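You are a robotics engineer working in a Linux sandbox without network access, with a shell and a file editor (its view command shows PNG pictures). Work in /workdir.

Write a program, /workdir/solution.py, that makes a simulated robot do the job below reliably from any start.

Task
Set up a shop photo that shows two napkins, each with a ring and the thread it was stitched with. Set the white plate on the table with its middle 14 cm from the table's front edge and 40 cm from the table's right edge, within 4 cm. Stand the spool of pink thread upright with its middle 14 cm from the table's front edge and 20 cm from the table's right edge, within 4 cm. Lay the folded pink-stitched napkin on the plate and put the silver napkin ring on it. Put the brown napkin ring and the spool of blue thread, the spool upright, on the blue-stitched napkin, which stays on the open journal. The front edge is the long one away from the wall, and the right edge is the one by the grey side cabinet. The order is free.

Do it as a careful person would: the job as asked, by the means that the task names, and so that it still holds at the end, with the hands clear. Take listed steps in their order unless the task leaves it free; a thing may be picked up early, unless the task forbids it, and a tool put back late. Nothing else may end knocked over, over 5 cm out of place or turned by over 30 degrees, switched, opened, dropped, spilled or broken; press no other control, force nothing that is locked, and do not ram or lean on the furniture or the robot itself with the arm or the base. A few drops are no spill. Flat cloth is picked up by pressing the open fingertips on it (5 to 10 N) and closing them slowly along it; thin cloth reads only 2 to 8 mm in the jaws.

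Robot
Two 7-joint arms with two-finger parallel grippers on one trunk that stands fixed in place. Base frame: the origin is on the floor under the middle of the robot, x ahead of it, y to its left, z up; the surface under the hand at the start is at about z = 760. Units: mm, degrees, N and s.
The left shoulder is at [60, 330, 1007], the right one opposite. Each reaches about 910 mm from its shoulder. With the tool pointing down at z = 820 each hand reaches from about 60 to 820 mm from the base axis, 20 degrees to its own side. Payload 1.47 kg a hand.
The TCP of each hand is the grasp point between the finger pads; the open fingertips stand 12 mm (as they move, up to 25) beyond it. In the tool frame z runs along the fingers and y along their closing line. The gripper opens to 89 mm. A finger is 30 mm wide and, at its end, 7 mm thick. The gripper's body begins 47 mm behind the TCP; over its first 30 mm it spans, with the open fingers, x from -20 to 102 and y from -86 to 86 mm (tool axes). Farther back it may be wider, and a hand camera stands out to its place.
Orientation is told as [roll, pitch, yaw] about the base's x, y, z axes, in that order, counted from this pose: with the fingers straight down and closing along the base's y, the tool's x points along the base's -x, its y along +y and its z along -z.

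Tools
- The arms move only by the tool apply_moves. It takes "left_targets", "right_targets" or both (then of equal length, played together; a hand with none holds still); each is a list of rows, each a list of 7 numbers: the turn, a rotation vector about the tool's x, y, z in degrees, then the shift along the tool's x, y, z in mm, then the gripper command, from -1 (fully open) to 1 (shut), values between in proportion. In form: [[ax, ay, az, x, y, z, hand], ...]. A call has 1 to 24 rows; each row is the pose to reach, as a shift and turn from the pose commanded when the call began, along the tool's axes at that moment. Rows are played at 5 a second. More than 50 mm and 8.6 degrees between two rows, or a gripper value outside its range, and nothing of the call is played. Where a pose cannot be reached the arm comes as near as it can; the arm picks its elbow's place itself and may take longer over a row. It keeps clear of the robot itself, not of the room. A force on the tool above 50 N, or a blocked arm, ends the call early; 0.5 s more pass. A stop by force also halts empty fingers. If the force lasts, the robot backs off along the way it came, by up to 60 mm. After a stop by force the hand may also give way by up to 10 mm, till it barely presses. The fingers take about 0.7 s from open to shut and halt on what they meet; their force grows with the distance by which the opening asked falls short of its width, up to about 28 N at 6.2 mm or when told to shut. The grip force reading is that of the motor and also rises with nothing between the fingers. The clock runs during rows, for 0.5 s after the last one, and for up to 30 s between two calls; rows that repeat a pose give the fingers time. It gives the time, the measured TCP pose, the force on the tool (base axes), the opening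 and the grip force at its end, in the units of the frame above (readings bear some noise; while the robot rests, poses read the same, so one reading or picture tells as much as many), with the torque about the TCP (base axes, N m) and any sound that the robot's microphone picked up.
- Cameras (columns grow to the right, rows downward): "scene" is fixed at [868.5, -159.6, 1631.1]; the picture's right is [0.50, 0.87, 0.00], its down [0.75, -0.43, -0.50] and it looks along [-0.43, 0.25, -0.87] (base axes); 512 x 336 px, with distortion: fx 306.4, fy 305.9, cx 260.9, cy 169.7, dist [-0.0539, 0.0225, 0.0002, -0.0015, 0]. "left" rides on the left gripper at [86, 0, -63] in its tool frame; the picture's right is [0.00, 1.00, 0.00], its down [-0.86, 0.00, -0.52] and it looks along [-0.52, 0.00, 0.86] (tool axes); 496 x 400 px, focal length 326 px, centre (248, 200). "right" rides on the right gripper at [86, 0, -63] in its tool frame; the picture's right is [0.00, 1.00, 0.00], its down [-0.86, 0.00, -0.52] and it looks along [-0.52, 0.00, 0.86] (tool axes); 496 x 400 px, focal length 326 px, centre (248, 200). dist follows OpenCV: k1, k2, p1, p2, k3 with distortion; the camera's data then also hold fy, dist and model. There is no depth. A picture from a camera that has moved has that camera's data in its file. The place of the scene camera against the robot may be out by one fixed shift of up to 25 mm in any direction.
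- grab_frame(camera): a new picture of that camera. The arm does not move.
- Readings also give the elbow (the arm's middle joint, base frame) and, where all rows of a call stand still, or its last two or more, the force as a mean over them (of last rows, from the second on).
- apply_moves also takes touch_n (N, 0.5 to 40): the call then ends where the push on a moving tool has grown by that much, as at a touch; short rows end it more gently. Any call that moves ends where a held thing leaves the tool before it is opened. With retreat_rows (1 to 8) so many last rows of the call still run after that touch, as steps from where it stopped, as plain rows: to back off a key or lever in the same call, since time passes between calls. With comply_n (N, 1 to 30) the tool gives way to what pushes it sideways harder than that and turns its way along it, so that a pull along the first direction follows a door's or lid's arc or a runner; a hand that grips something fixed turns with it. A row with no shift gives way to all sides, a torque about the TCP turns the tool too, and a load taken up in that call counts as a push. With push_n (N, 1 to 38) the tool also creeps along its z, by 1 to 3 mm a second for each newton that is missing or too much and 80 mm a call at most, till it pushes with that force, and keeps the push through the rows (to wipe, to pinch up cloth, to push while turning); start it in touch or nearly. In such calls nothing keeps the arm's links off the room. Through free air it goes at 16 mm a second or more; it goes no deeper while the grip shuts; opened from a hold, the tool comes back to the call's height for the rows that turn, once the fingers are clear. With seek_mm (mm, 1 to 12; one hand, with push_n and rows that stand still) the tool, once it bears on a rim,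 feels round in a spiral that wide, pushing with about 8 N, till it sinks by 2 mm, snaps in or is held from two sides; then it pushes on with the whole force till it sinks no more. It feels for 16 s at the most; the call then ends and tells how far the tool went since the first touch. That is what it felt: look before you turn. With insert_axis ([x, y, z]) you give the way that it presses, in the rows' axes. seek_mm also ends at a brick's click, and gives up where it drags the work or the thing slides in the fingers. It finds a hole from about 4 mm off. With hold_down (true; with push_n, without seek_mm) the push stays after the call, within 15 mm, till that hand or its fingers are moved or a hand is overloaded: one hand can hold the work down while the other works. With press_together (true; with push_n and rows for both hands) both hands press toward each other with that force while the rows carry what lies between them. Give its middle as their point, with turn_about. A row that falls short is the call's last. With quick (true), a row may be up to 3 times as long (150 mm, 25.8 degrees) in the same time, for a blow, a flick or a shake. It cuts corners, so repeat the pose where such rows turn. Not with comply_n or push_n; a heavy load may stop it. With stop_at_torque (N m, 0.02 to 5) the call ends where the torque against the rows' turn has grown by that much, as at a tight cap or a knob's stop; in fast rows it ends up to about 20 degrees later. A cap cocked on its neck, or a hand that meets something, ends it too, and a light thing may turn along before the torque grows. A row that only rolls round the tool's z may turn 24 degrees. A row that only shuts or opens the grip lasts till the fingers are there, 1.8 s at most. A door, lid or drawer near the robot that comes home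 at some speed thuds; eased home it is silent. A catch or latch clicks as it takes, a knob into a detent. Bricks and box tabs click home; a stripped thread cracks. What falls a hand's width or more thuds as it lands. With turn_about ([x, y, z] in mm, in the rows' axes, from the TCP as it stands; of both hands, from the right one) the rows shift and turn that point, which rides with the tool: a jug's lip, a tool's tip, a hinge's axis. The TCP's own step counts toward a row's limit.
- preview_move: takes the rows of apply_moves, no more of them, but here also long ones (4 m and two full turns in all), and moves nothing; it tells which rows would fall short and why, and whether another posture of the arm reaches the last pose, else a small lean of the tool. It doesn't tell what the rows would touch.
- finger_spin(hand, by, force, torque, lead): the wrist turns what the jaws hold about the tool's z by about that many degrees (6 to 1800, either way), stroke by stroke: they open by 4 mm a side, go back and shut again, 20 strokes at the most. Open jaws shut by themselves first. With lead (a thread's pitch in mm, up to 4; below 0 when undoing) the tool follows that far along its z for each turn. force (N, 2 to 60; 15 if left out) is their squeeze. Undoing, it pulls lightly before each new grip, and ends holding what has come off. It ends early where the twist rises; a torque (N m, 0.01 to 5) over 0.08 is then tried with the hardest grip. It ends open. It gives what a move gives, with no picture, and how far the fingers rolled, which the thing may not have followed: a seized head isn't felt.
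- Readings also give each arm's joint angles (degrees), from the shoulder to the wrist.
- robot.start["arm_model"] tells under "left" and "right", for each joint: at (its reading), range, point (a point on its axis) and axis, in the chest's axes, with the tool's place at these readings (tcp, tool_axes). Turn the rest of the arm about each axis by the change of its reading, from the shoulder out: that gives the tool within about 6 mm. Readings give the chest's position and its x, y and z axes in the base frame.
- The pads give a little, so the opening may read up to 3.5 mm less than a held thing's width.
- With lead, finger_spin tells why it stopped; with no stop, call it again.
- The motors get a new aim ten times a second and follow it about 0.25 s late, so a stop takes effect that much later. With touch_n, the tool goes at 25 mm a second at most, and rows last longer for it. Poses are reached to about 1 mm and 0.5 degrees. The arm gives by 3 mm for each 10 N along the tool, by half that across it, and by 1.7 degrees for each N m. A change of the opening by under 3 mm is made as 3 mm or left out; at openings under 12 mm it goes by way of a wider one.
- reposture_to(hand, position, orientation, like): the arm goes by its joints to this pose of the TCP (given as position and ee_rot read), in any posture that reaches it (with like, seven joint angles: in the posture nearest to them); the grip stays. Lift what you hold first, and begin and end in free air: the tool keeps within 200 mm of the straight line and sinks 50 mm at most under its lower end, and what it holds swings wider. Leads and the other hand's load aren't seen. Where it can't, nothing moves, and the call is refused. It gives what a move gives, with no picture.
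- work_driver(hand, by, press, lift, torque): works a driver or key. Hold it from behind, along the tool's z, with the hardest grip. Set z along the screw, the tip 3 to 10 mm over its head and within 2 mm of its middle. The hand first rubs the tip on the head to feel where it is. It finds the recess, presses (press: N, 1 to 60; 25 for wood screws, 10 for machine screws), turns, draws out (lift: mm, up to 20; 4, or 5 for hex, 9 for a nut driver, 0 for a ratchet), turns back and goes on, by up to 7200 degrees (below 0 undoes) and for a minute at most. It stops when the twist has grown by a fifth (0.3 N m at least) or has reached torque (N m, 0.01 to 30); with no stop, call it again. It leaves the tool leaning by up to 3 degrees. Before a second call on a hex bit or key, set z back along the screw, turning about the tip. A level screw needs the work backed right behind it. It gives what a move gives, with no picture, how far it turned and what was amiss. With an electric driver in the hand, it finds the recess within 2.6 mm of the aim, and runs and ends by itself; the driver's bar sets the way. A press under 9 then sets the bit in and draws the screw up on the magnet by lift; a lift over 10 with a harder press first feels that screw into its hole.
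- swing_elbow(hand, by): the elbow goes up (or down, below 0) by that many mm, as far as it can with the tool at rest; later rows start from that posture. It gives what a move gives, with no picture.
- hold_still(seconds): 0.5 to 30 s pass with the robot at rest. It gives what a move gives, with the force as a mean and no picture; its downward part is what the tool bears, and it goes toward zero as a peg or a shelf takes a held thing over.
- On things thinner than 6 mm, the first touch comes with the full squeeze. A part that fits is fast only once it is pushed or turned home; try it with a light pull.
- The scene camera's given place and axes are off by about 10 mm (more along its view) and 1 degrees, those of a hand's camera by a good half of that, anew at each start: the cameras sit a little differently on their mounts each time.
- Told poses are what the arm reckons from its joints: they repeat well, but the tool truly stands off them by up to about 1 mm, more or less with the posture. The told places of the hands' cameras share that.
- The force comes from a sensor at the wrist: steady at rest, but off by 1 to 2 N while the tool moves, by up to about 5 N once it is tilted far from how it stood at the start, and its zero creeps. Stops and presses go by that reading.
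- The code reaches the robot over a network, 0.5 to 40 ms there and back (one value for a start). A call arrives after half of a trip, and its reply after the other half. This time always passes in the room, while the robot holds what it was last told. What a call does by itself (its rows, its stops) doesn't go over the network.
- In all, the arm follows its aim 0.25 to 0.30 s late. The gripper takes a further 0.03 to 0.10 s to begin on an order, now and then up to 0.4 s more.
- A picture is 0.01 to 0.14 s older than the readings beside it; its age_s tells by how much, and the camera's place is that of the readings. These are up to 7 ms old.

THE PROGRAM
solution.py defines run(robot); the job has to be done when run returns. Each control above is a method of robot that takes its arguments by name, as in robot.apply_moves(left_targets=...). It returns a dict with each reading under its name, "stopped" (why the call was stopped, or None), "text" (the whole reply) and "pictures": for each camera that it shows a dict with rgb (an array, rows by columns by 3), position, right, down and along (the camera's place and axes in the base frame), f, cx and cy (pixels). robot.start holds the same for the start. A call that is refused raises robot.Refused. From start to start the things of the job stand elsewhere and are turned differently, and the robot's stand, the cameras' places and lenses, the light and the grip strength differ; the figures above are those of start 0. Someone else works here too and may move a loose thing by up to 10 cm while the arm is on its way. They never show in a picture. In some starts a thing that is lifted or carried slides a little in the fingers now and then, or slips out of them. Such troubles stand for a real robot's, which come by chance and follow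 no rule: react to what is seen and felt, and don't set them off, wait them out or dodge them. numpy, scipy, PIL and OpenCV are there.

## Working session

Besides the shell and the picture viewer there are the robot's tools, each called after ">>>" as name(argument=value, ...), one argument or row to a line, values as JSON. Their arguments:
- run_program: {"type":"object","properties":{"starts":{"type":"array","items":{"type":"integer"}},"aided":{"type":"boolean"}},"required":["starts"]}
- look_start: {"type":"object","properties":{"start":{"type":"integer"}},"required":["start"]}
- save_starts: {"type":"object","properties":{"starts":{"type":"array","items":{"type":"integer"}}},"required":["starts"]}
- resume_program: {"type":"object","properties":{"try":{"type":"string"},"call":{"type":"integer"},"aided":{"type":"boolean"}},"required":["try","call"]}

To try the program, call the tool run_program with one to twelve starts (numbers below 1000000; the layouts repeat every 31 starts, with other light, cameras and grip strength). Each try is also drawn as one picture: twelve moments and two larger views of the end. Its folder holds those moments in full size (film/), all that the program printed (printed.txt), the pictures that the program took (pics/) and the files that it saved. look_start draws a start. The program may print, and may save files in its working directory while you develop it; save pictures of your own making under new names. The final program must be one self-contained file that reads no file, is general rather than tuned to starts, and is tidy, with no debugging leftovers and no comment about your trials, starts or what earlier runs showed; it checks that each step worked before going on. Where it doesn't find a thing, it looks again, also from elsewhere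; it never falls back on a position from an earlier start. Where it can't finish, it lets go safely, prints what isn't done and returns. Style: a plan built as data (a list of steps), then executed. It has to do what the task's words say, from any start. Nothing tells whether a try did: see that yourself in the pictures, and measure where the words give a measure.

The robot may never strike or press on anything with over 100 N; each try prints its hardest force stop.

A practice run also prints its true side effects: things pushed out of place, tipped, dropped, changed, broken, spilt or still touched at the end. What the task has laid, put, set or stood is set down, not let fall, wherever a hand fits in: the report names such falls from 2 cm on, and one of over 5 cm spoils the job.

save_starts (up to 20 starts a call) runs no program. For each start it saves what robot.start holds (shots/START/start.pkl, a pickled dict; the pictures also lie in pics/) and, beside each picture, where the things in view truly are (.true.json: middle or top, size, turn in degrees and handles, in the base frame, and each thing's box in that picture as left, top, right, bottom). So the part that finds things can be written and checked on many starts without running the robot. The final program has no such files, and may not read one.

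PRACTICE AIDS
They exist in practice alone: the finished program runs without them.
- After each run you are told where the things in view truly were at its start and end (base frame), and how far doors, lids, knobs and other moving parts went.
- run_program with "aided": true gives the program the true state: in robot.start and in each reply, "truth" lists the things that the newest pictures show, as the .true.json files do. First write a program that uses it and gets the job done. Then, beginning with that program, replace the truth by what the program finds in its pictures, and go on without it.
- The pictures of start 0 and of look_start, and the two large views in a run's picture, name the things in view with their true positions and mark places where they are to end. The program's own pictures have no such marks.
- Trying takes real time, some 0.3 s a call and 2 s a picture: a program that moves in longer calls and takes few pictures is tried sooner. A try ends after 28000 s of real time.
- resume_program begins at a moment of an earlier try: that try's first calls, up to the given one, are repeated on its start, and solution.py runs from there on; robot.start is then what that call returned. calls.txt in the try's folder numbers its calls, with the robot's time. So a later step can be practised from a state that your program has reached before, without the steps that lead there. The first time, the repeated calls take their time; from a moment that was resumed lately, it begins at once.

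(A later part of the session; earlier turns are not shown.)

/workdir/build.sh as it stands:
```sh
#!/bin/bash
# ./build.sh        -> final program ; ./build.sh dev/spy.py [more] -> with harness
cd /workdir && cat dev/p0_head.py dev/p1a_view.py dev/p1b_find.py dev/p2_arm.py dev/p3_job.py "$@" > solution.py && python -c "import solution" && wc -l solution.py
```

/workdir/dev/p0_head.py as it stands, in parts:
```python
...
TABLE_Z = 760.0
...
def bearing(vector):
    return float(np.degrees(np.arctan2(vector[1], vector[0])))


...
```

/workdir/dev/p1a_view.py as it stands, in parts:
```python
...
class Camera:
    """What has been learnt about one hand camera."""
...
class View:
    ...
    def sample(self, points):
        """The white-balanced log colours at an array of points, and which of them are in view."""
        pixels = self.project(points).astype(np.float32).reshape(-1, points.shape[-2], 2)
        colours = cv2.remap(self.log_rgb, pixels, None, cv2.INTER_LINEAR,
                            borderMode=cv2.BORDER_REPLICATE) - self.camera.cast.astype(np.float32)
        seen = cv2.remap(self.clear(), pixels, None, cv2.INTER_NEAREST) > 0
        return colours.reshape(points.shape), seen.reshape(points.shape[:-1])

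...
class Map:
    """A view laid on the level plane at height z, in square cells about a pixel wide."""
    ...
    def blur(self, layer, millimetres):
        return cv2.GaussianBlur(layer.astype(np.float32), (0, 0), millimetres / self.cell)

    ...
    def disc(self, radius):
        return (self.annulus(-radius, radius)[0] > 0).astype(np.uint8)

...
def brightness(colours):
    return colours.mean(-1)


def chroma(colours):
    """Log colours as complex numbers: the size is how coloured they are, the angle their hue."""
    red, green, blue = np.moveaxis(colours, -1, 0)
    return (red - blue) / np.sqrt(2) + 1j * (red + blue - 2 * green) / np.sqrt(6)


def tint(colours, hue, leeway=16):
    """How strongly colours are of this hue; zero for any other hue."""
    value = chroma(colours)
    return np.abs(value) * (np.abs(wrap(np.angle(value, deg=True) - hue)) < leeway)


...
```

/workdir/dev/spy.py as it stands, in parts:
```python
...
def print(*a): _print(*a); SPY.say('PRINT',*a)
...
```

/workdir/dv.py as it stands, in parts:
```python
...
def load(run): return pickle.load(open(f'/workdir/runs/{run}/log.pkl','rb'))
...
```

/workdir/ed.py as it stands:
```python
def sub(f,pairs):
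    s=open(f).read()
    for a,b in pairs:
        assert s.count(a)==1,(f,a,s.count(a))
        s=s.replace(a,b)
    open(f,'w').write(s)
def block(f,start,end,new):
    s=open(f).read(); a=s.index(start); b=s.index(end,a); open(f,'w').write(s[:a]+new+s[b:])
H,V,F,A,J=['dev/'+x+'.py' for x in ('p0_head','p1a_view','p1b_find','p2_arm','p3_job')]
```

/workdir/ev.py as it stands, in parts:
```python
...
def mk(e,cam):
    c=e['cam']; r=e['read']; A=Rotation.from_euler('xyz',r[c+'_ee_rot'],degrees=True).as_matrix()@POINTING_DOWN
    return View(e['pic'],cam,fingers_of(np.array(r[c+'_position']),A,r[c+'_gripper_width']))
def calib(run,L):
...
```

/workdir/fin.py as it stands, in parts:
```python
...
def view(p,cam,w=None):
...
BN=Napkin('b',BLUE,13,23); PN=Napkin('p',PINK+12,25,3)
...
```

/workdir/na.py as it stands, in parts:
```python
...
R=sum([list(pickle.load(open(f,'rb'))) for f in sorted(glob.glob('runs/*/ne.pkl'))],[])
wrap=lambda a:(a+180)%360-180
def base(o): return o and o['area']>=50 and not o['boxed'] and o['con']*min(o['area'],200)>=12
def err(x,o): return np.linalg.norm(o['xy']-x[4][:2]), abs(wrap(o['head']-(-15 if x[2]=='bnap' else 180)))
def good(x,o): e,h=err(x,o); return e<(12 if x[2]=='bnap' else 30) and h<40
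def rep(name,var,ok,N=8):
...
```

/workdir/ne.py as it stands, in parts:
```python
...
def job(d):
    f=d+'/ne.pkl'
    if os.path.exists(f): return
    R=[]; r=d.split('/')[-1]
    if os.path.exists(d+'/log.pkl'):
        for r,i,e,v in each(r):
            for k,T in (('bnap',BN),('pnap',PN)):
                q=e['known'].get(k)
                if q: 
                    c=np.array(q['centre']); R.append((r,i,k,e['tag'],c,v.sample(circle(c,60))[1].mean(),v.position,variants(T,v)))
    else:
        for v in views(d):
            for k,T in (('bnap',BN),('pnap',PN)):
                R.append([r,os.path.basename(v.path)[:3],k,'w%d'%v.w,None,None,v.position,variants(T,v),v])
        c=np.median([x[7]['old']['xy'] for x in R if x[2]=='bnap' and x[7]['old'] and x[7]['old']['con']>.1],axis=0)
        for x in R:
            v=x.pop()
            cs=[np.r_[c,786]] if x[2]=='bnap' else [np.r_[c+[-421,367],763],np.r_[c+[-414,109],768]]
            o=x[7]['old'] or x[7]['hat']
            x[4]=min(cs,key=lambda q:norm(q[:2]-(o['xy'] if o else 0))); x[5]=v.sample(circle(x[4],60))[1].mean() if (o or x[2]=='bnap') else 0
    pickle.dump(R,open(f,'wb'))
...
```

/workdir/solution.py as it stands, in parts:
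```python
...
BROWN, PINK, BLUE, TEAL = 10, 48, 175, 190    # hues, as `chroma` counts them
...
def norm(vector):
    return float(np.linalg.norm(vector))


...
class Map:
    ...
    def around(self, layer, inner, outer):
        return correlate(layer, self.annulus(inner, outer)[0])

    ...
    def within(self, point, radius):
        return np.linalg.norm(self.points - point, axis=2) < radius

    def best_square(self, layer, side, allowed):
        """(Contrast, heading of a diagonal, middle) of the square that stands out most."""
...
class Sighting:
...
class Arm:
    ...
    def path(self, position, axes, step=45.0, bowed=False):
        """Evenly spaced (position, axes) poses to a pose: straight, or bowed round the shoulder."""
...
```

View /workdir/v/m.png

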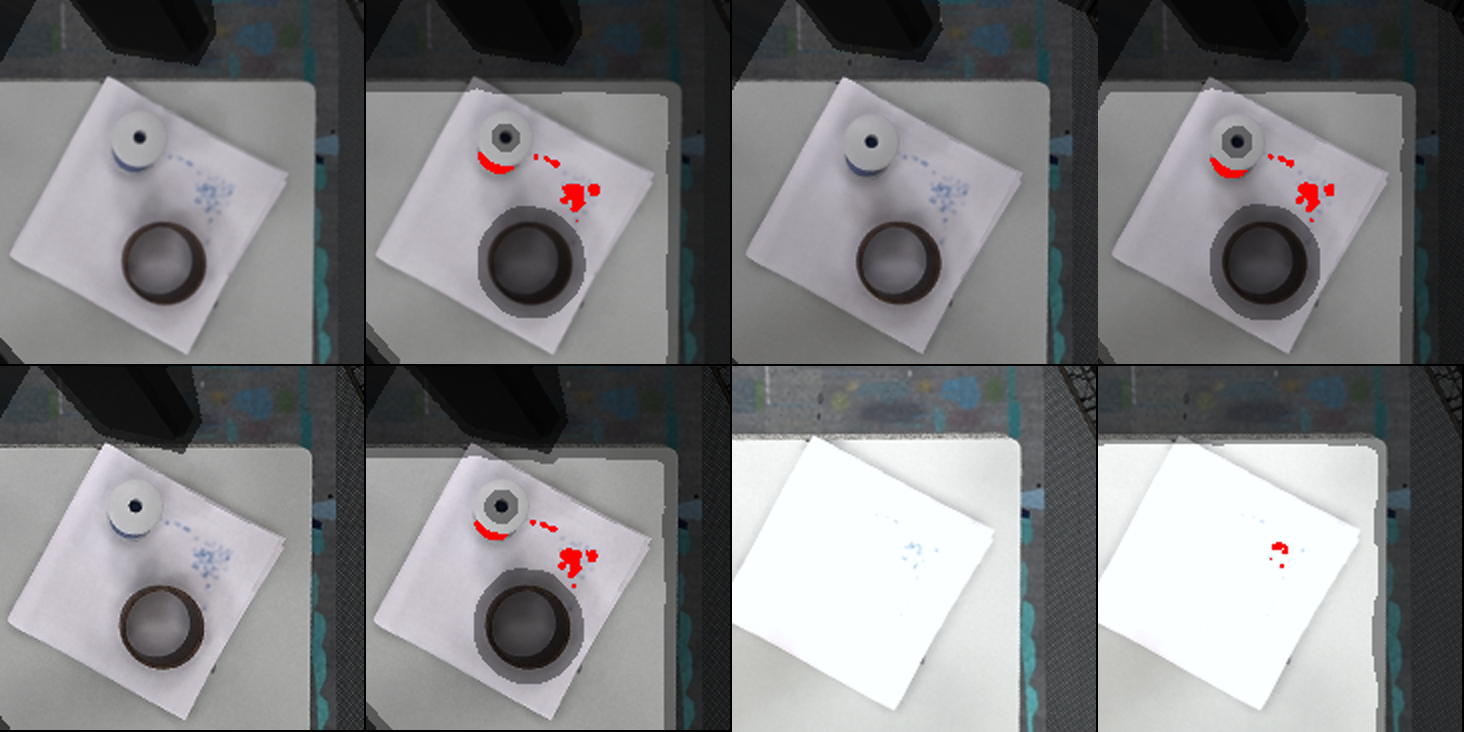

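```bash
cd /workdir && cat > nc.py <<'EOF'
from fin import *
import na,random
from multiprocessing import Pool
cv2.setNumThreads(1)
random.seed(1)
G=[x for x in na.R if x[0][:2]=='04' and na.base(x[7]['hat']) and na.good(x,x[7]['hat'])]
S=[x for x in G if x[2]=='bnap' and abs(x[7]['hat']['skew'])>17]+random.sample([x for x in G if x[2]=='bnap'],70)+random.sample([x for x in G if x[2]=='pnap'],70)
def job(x):
    d='runs/'+x[0]; p=glob.glob(f'{d}/pics/{x[1]}_*.png')[0]; cam=Camera(); cam.__dict__.update(pickle.load(open(d+'/cal3.pkl','rb'))['left' if 'left' in p else 'right'])
    v=view(p,cam); self=BN if x[2]=='bnap' else PN
    chart = Map(v, TABLE_Z + self.level + self.height, finest=1.2, margin=50)
    fine, coarse = chart.blur(chart.colours, 1), chart.blur(chart.colours, 4)
    cloth = chart.seen & (brightness(coarse) > v.white - 0.55) & (abs(chroma(coarse)) < 0.12)
    inner = cv2.erode(cloth.astype(np.uint8), chart.disc(6))
    ground = chart.blur(fine * inner[..., None], 12) / (chart.blur(inner, 12)[..., None] + 1e-6)
    s = inner * tint(fine - ground, self.hue, self.leeway) > 0.03
    hat=cv2.morphologyEx(brightness(fine),cv2.MORPH_BLACKHAT,chart.disc(6))
    s &= (abs(chroma(fine)) > abs(chroma(ground)))&(hat>.02)
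    top=cv2.dilate(hat,chart.disc(3)); o=x[7]['hat']; out=[]
    for t in (9,.4,.35,.3,.25,.2):
        m=s&(top<t); c=chart.points[m].mean(0)[:2]-o['xy'] if m.any() else np.zeros(2)
        out.append((m.sum()/s.sum(),abs(wrap(bearing(c)-o['head']))))
    return x[2],abs(o['skew'])>17,out
with Pool(2) as p: Q=p.map(job,S)
for k,sk in (('bnap',True),('bnap',False),('pnap',False)):
    a=np.array([q[2] for q in Q if q[0]==k and q[1]==sk]); print(k,sk,len(a),'kept min',a[:,:,0].min(0),'med',np.median(a[:,:,0],0),'skew max',a[:,:,1].max(0))
EOF
OMP_NUM_THREADS=1 python3 nc.py
```

```text
bnap True 26 kept min [1.   0.68 0.68 0.68 0.61 0.53] med [1.   0.87 0.84 0.82 0.82 0.66] skew max [33.38 19.39 19.01 19.01 10.81 10.13]
bnap False 66 kept min [1.   0.86 0.84 0.83 0.8  0.52] med [1.  1.  1.  1.  1.  0.8] skew max [53.77 16.07 16.07 16.07 13.17 16.4 ]
pnap False 60 kept min [1.   0.95 0.95 0.95 0.95 0.95] med [1. 1. 1. 1. 1. 1.] skew max [22.2  16.91 16.91 16.91 16.91 16.91]
```

```bash
cd /workdir && cat > nb.py <<'EOF'
import na
from na import *
na.R[:]=[x for x in R if not (x[2]=='pnap' and x[0] in('041_start319','041_start326'))]
for x in R:
    o=x[7]['hat']
    if o and not base(o) and not o['boxed'] and 22<o['d']<50 and o['con']>.1 : print(good(x,o),x[:4],'err %.0f h %.0f'%err(x,o),' '.join('%s %.2f'%(q,o[q]) for q in ('area','con','skew','d','share','seen')))
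EOF
python3 nb.py | sort | cut -c1-150 | head -50
```

```text
False ('008_start11', 44, 'pnap', 'set silver') err 3 h 90 area 46.08 con 0.11 skew -16.23 d 45.89 share 0.43 seen 0.73
False ('013_start14', 117, 'pnap', 'follow stand:silver') err 5 h 70 area 50.40 con 0.11 skew -11.35 d 46.65 share 0.72 seen 0.78
False ('013_start14', 46, 'pnap', 'follow stand:silver') err 4 h 90 area 72.00 con 0.12 skew -25.25 d 37.81 share 0.71 seen 0.79
False ('013_start14', 87, 'pnap', 'follow stand:silver') err 6 h 85 area 76.31 con 0.10 skew -21.79 d 36.68 share 0.71 seen 0.77
False ('013_start15', 46, 'pnap', 'locate:bnap') err 12 h 90 area 107.88 con 0.11 skew 35.92 d 31.08 share 0.72 seen 0.88
True ('007_start0', 2, 'bnap', 'calib') err 4 h 0 area 38.88 con 0.12 skew 33.89 d 37.99 share 0.81 seen 0.81
True ('007_start0', 3, 'bnap', 'calib') err 4 h 0 area 43.20 con 0.10 skew 38.36 d 38.54 share 0.35 seen 0.35
True ('007_start0', 5, 'bnap', 'calib') err 4 h 0 area 38.88 con 0.11 skew 38.68 d 39.17 share 0.48 seen 0.48
True ('008_start13', 2, 'bnap', 'calib') err 2 h 0 area 30.24 con 0.11 skew 37.62 d 39.91 share 0.72 seen 0.72
True ('013_start16', 160, 'bnap', 'locate:pink') err 2 h 10 area 63.36 con 0.18 skew 9.16 d 43.93 share 0.59 seen 1.00
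True ('013_start16', 206, 'bnap', 'locate:pink') err 2 h 10 area 54.72 con 0.18 skew 8.65 d 45.24 share 0.59 seen 1.00
True ('013_start18', 42, 'pnap', 'locate:pink') err 12 h 5 area 99.35 con 0.12 skew 1.85 d 32.33 share 1.00 seen 1.00
True ('032_start102', 9, 'bnap', 'survey') err 4 h 0 area 60.48 con 0.12 skew 32.55 d 37.72 share 0.62 seen 0.62
True ('032_start105', 41, 'pnap', 'locate:pink') err 6 h 0 area 46.08 con 0.11 skew -35.36 d 25.66 share 0.94 seen 0.95
True ('037_start112', 0, 'pnap', 'survey') err 3 h 0 area 57.43 con 0.17 skew 42.71 d 37.81 share 0.77 seen 1.00
True ['041_start317', '208', 'pnap', 'w89'] err 13 h 0 area 96.47 con 0.11 skew 5.24 d 24.33 share 0.84 seen 0.87
True ['041_start319', '044', 'bnap', 'w89'] err 2 h 0 area 38.88 con 0.12 skew 38.51 d 39.31 share 0.60 seen 0.60
True ['042_start324', '033', 'bnap', 'w89'] err 2 h 0 area 64.80 con 0.14 skew 26.61 d 34.78 share 0.85 seen 0.85
True ['042_start328', '059', 'bnap', 'w89'] err 1 h 0 area 69.12 con 0.17 skew 6.76 d 38.71 share 1.00 seen 1.00
True ['042_start328', '066', 'bnap', 'w89'] err 1 h 0 area 51.84 con 0.15 skew 7.86 d 38.71 share 1.00 seen 1.00
```

```bash
cd /workdir && python3 - <<'EOF'
from ed import *
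block(F,'    def find(self, view):\n        """The light square','@dataclass(frozen=True)\nclass Table','''    def stitches(self, chart, colours, cloth):
        """The faint dots of this hue on cloth: darker than glare, lighter than wound thread."""
        inner = cv2.erode(cloth.astype(np.uint8), chart.disc(6))
        weight = chart.blur(inner, 12)[..., None] + 1e-6
        ground = chart.blur(colours * inner[..., None], 12) / weight
        tinted = inner * tint(colours - ground, self.hue, self.leeway) > 0.03
        darker = cv2.morphologyEx(brightness(colours), cv2.MORPH_BLACKHAT, chart.disc(6))
        faint = (darker > 0.02) & (cv2.dilate(darker, chart.disc(3)) < 0.3)
        return tinted & faint & (abs(chroma(colours)) > abs(chroma(ground)))

    def find(self, view):
        """A light square with stitches of the right colour toward one of its corners."""
        chart = Map(view, TABLE_Z + self.level + self.height, finest=1.2, margin=50)
        fine, coarse = chart.blur(chart.colours, 1), chart.blur(chart.colours, 4)
        cloth = chart.seen & (brightness(coarse) > view.white - 0.55) & (abs(chroma(coarse)) < 0.12)
        stitches = self.stitches(chart, fine, cloth)
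        area = chart.around(stitches, -45, 45) * np.pi * 45 ** 2
        if area.max() < 50:
            return None
        densest = chart.points.reshape(-1, 3)[area.argmax()]
        corner = chart.points[stitches & chart.within(densest, 60)].mean(0)
        light = brightness(fine) + 2 * chroma(fine).imag
        own = np.percentile(light[cloth & chart.within(densest, 50)], 70)
        likeness = np.where(chart.seen, np.clip(light - own, -0.25, 0), -0.12)
        contrast, angle, middle = chart.best_square(likeness, self.width, chart.within(corner, 55))
        boxed = np.mean(tint(coarse[chart.within(middle, 50)], TEAL, 9) > 0.2) > 0.1    # its label
        if boxed or contrast * min(area.max(), 200) < 12 or not 22 < norm(corner - middle) < 50:
            return None
        heading = bearing(corner - middle)
        return Sighting(middle - [0, 0, self.height], heading + wrap(angle - heading, 90))


''')
EOF
./build.sh; awk 'length>100' solution.py | wc -l
cat > nf.py <<'EOF'
"""the finder as built, on every stored picture in which any variant had a candidate"""
from fin import *
import na
from multiprocessing import Pool
cv2.setNumThreads(1)
def job(r):
    d='runs/'+r; X=[x for x in na.R if x[0]==r and any(o and o['area']>=50 and not o['boxed'] and o['con']>.05 for o in x[7].values())]; out=[]
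    if os.path.exists(d+'/log.pkl'):
        L=load(r); C=calib(r,L); get=lambda i:mk(L[i],C[L[i]['cam']])
    else:
        def get(i):
            p=glob.glob(f'{d}/pics/{i}_*.png')[0]; cam=Camera(); cam.__dict__.update(pickle.load(open(d+'/cal3.pkl','rb'))['left' if 'left' in p else 'right']); return view(p,cam,int(x[3][1:]))
    for x in X:
        s=(BN if x[2]=='bnap' else PN).find(get(x[1])); out.append(((r,x[1],x[2]),s and dict(xy=s.xy,head=s.heading,area=0,con=0,skew=0,d=0,share=0,seen=0)))
    return out
with Pool(2) as p: Q=dict(sum(p.map(job,sorted({x[0] for x in na.R}),1),[]))
pickle.dump(Q,open('nf.pkl','wb'))
for x in na.R: x[7]['new']=Q.get(tuple(x[:3]))
na.R[:]=[x for x in na.R if not (x[2]=='pnap' and x[0] in('041_start319','041_start326'))]
na.rep('new','new',bool,12)
EOF
OMP_NUM_THREADS=1 OPENBLAS_NUM_THREADS=1 timeout 560 python3 nf.py | cut -c1-90
```

```text
1261 solution.py
0
new bnap n 4488 acc 1021 bad 1 near 691 missed 2
     bad 013_start15 42 locate:pink vis 0.00 err 433 h 160 area 0.00 con 0.00 skew 0.00 d 
     miss 042_start328 059 w89 vis 1.00 None None
     miss 042_start328 066 w89 vis 1.00 None None
new pnap n 4284 acc 1088 bad 12 near 491 missed 1
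     bad 007_start1 48 over silver vis 0.83 err 6 h 90 area 0.00 con 0.00 skew 0.00 d 0.00
     bad 008_start5 43 over silver vis 0.81 err 1 h 90 area 0.00 con 0.00 skew 0.00 d 0.00
     bad 008_start6 43 over silver vis 0.79 err 5 h 90 area 0.00 con 0.00 skew 0.00 d 0.00
     bad 013_start14 82 follow stand:silver vis 0.71 err 4 h 95 area 0.00 con 0.00 skew 0.
     bad 013_start14 123 locate:pnap vis 1.00 err 6 h 70 area 0.00 con 0.00 skew 0.00 d 0.
     bad 013_start19 57 locate:pink vis 0.44 err 26 h 90 area 0.00 con 0.00 skew 0.00 d 0.
     bad 031_start25 58 follow stand:silver vis 0.83 err 4 h 90 area 0.00 con 0.00 skew 0.
     bad 037_start117 39 follow stand:silver vis 0.79 err 5 h 90 area 0.00 con 0.00 skew 0
     bad 040_start316 133 w48 vis 1.00 err 34 h 20 area 0.00 con 0.00 skew 0.00 d 0.00 sha
     bad 041_start317 131 w48 vis 0.96 err 38 h 25 area 0.00 con 0.00 skew 0.00 d 0.00 sha
     bad 042_start325 135 w60 vis 1.00 err 32 h 25 area 0.00 con 0.00 skew 0.00 d 0.00 sha
     bad 042_start328 145 w44 vis 0.94 err 44 h 25 area 0.00 con 0.00 skew 0.00 d 0.00 sha
     miss 040_start314 135 w66 vis 1.00 None None
```

```bash
cd /workdir && python3 - <<'EOF'
from ed import *
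sub(F,[('''        if boxed or contrast * min(area.max(), 200) < 12 or not 22 < norm(corner - middle) < 50:
''','''        weak = contrast * np.clip(area.max(), 90, 200) < 12
        if boxed or weak or not 22 < norm(corner - middle) < 50:
''')])
EOF
./build.sh; cp solution.py sol_v2.py; rm -rf dev_bak5; cp -r dev dev_bak5
```

```text
1262 solution.py
```

>>> run_program(
  starts=[323,327],
)

```text
start 323: the program ran to its end; ended at 402 s after 270 calls; force stops 0; side effects: none; picture: runs/043_start323/film.png
truly, at the start (base frame, mm): white plate middle [349.0, 85.0, 768.0], turned 85.0 degrees; thread spool middle [601.0, -155.0, 783.0], turned 127.0 degrees; thread spool middle [731.0, -144.0, 783.0], turned -106.0 degrees; blue stitched napkin middle [766.0, 93.0, 785.0], its own corners [[850.0, 68.0, 783.0], [848.0, 74.0, 785.0], [844.0, 71.0, 786.0], [845.0, 69.0, 786.0]], 27% lying open; napkin ring middle [443.0, -100.0, 774.0], turned -73.0 degrees; pink stitched napkin middle [345.0, 460.0, 762.0], its own corners [[258.0, 460.0, 761.0], [261.0, 455.0, 762.0], [263.0, 458.0, 763.0], [262.0, 461.0, 763.0]], 27% lying open; napkin ring middle [231.0, -140.0, 774.0], turned -90.0 degrees; left clip lever middle [562.0, 398.0, 788.0], turned to -1.4 degrees (shut -29.0, open 20.0); binder clip middle [549.0, 406.0, 780.0], turned -123.0 degrees; right clip lever middle [564.0, 20.0, 788.0], turned to -1.3 degrees (shut -29.0, open 20.0); napkin box lid middle [700.0, 343.0, 808.0], turned to -0.0 degrees (shut 0.0, open 150.0); binder clip middle [552.0, 11.0, 780.0], turned -52.0 degrees; clear napkin box middle [704.0, 344.0, 795.0], turned -76.0 degrees; red stitched napkin middle [704.0, 345.0, 786.0], its own corners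 [[630.0, 389.0, 786.0], [630.0, 386.0, 786.0], [634.0, 387.0, 788.0], [634.0, 390.0, 788.0]], 27% lying open; journal cover middle [720.0, 325.0, 776.0], turned to -0.0 degrees (shut 180.0, open 0.0); art journal middle [719.0, 116.0, 775.0], turned -90.0 degrees
truly, at the end (base frame, mm): white plate middle [353.0, 202.0, 768.0], turned 86.0 degrees; table front strip top [345.0, 580.0, 760.0], turned -90.0 degrees; thread spool middle [354.0, 3.0, 781.0], turned 157.0 degrees; thread spool middle [754.0, 58.0, 807.0], turned -94.0 degrees; blue stitched napkin middle [766.0, 93.0, 785.0], its own corners [[850.0, 68.0, 783.0], [848.0, 74.0, 785.0], [844.0, 71.0, 786.0], [845.0, 69.0, 786.0]], 27% lying open; napkin ring middle [769.0, 122.0, 799.0], turned -32.0 degrees; pink stitched napkin middle [349.0, 202.0, 768.0], its own corners [[266.0, 202.0, 775.0], [269.0, 198.0, 775.0], [271.0, 203.0, 775.0], [268.0, 204.0, 777.0]], 26% lying open; napkin ring middle [349.0, 202.0, 782.0], turned -43.0 degrees; left clip lever middle [562.0, 398.0, 788.0], turned to -1.4 degrees (shut -29.0, open 20.0); binder clip middle [549.0, 406.0, 780.0], turned -123.0 degrees
truly, parts that move: left clip lever turns from -29 (shut) to 20 (open) degrees: -1.4 at the start, -1.4 to -1.4 on the way, -1.4 at the end; right clip lever turns from -29 (shut) to 20 (open) degrees: -1.3 at the start, -1.3 to -1.3 on the way, -1.3 at the end; napkin box lid turns from 0 (shut) to 150 (open) degrees: -0 at the start, -0 to -0 on the way, -0 at the end; journal cover turns from 180 (shut) to 0 (open) degrees: -0 at the start, -0 to -0 on the way, -0 at the end; basket handle turns from 0 (shut) to 180 (open) degrees: -0 at the start, -0 to -0 on the way, -0 at the end
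Setback with the brown ring: the brown ring is not seen where it was
Everything is in its place.

start 327: the program ran to its end; ended at 372 s after 256 calls; force stops 0; side effects: none; picture: runs/043_start327/film.png
truly, at the start (base frame, mm): white plate middle [406.0, 33.0, 768.0], turned 158.0 degrees; thread spool middle [672.0, -186.0, 783.0], turned -51.0 degrees; thread spool middle [818.0, -175.0, 783.0], turned 58.0 degrees; blue stitched napkin middle [816.0, 43.0, 785.0], its own corners [[900.0, 18.0, 783.0], [898.0, 24.0, 785.0], [894.0, 21.0, 786.0], [895.0, 19.0, 786.0]], 27% lying open; napkin ring middle [393.0, -170.0, 774.0], turned 147.0 degrees; pink stitched napkin middle [395.0, 410.0, 762.0], its own corners [[308.0, 410.0, 761.0], [311.0, 405.0, 762.0], [313.0, 408.0, 763.0], [312.0, 411.0, 763.0]], 27% lying open; napkin ring middle [287.0, -185.0, 774.0], turned 71.0 degrees; left clip lever middle [612.0, 348.0, 788.0], turned to -1.4 degrees (shut -29.0, open 20.0); right clip lever middle [614.0, -30.0, 788.0], turned to -1.3 degrees (shut -29.0, open 20.0); binder clip middle [599.0, 356.0, 780.0], turned -123.0 degrees; binder clip middle [602.0, -39.0, 780.0], turned -52.0 degrees; napkin box lid middle [750.0, 293.0, 808.0], turned to -0.0 degrees (shut 0.0, open 150.0); red stitched napkin middle [754.0, 295.0, 786.0], its own corners [[680.0, 339.0, 786.0], [680.0, 336.0, 786.0], [684.0, 337.0, 788.0], [684.0, 340.0, 788.0]], 27% lying open; clear napkin box middle [754.0, 294.0, 795.0], turned -76.0 degrees; art journal middle [769.0, 66.0, 775.0], turned -90.0 degrees; journal cover middle [770.0, 275.0, 776.0], turned to -0.0 degrees (shut 180.0, open 0.0)
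truly, at the end (base frame, mm): white plate middle [401.0, 153.0, 768.0], turned 159.0 degrees; thread spool middle [402.0, -47.0, 781.0], turned -24.0 degrees; thread spool middle [802.0, 10.0, 807.0], turned 85.0 degrees; blue stitched napkin middle [816.0, 43.0, 785.0], its own corners [[900.0, 18.0, 783.0], [898.0, 24.0, 785.0], [894.0, 21.0, 786.0], [895.0, 19.0, 786.0]], 27% lying open; napkin ring middle [820.0, 72.0, 799.0], turned -176.0 degrees; pink stitched napkin middle [403.0, 153.0, 768.0], its own corners [[319.0, 155.0, 773.0], [321.0, 151.0, 773.0], [324.0, 155.0, 773.0], [321.0, 157.0, 775.0]], 27% lying open; napkin ring middle [403.0, 153.0, 782.0], turned 108.0 degrees
truly, parts that move: left clip lever turns from -29 (shut) to 20 (open) degrees: -1.4 at the start, -1.4 to -1.4 on the way, -1.4 at the end; right clip lever turns from -29 (shut) to 20 (open) degrees: -1.3 at the start, -1.3 to -1.3 on the way, -1.3 at the end; napkin box lid turns from 0 (shut) to 150 (open) degrees: -0 at the start, -0 to -0 on the way, -0 at the end; journal cover turns from 180 (shut) to 0 (open) degrees: -0 at the start, -0 to -0 on the way, -0 at the end; basket handle turns from 0 (shut) to 180 (open) degrees: -0 at the start, -0 to -0 on the way, -0 at the end
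Everything is in its place.
```

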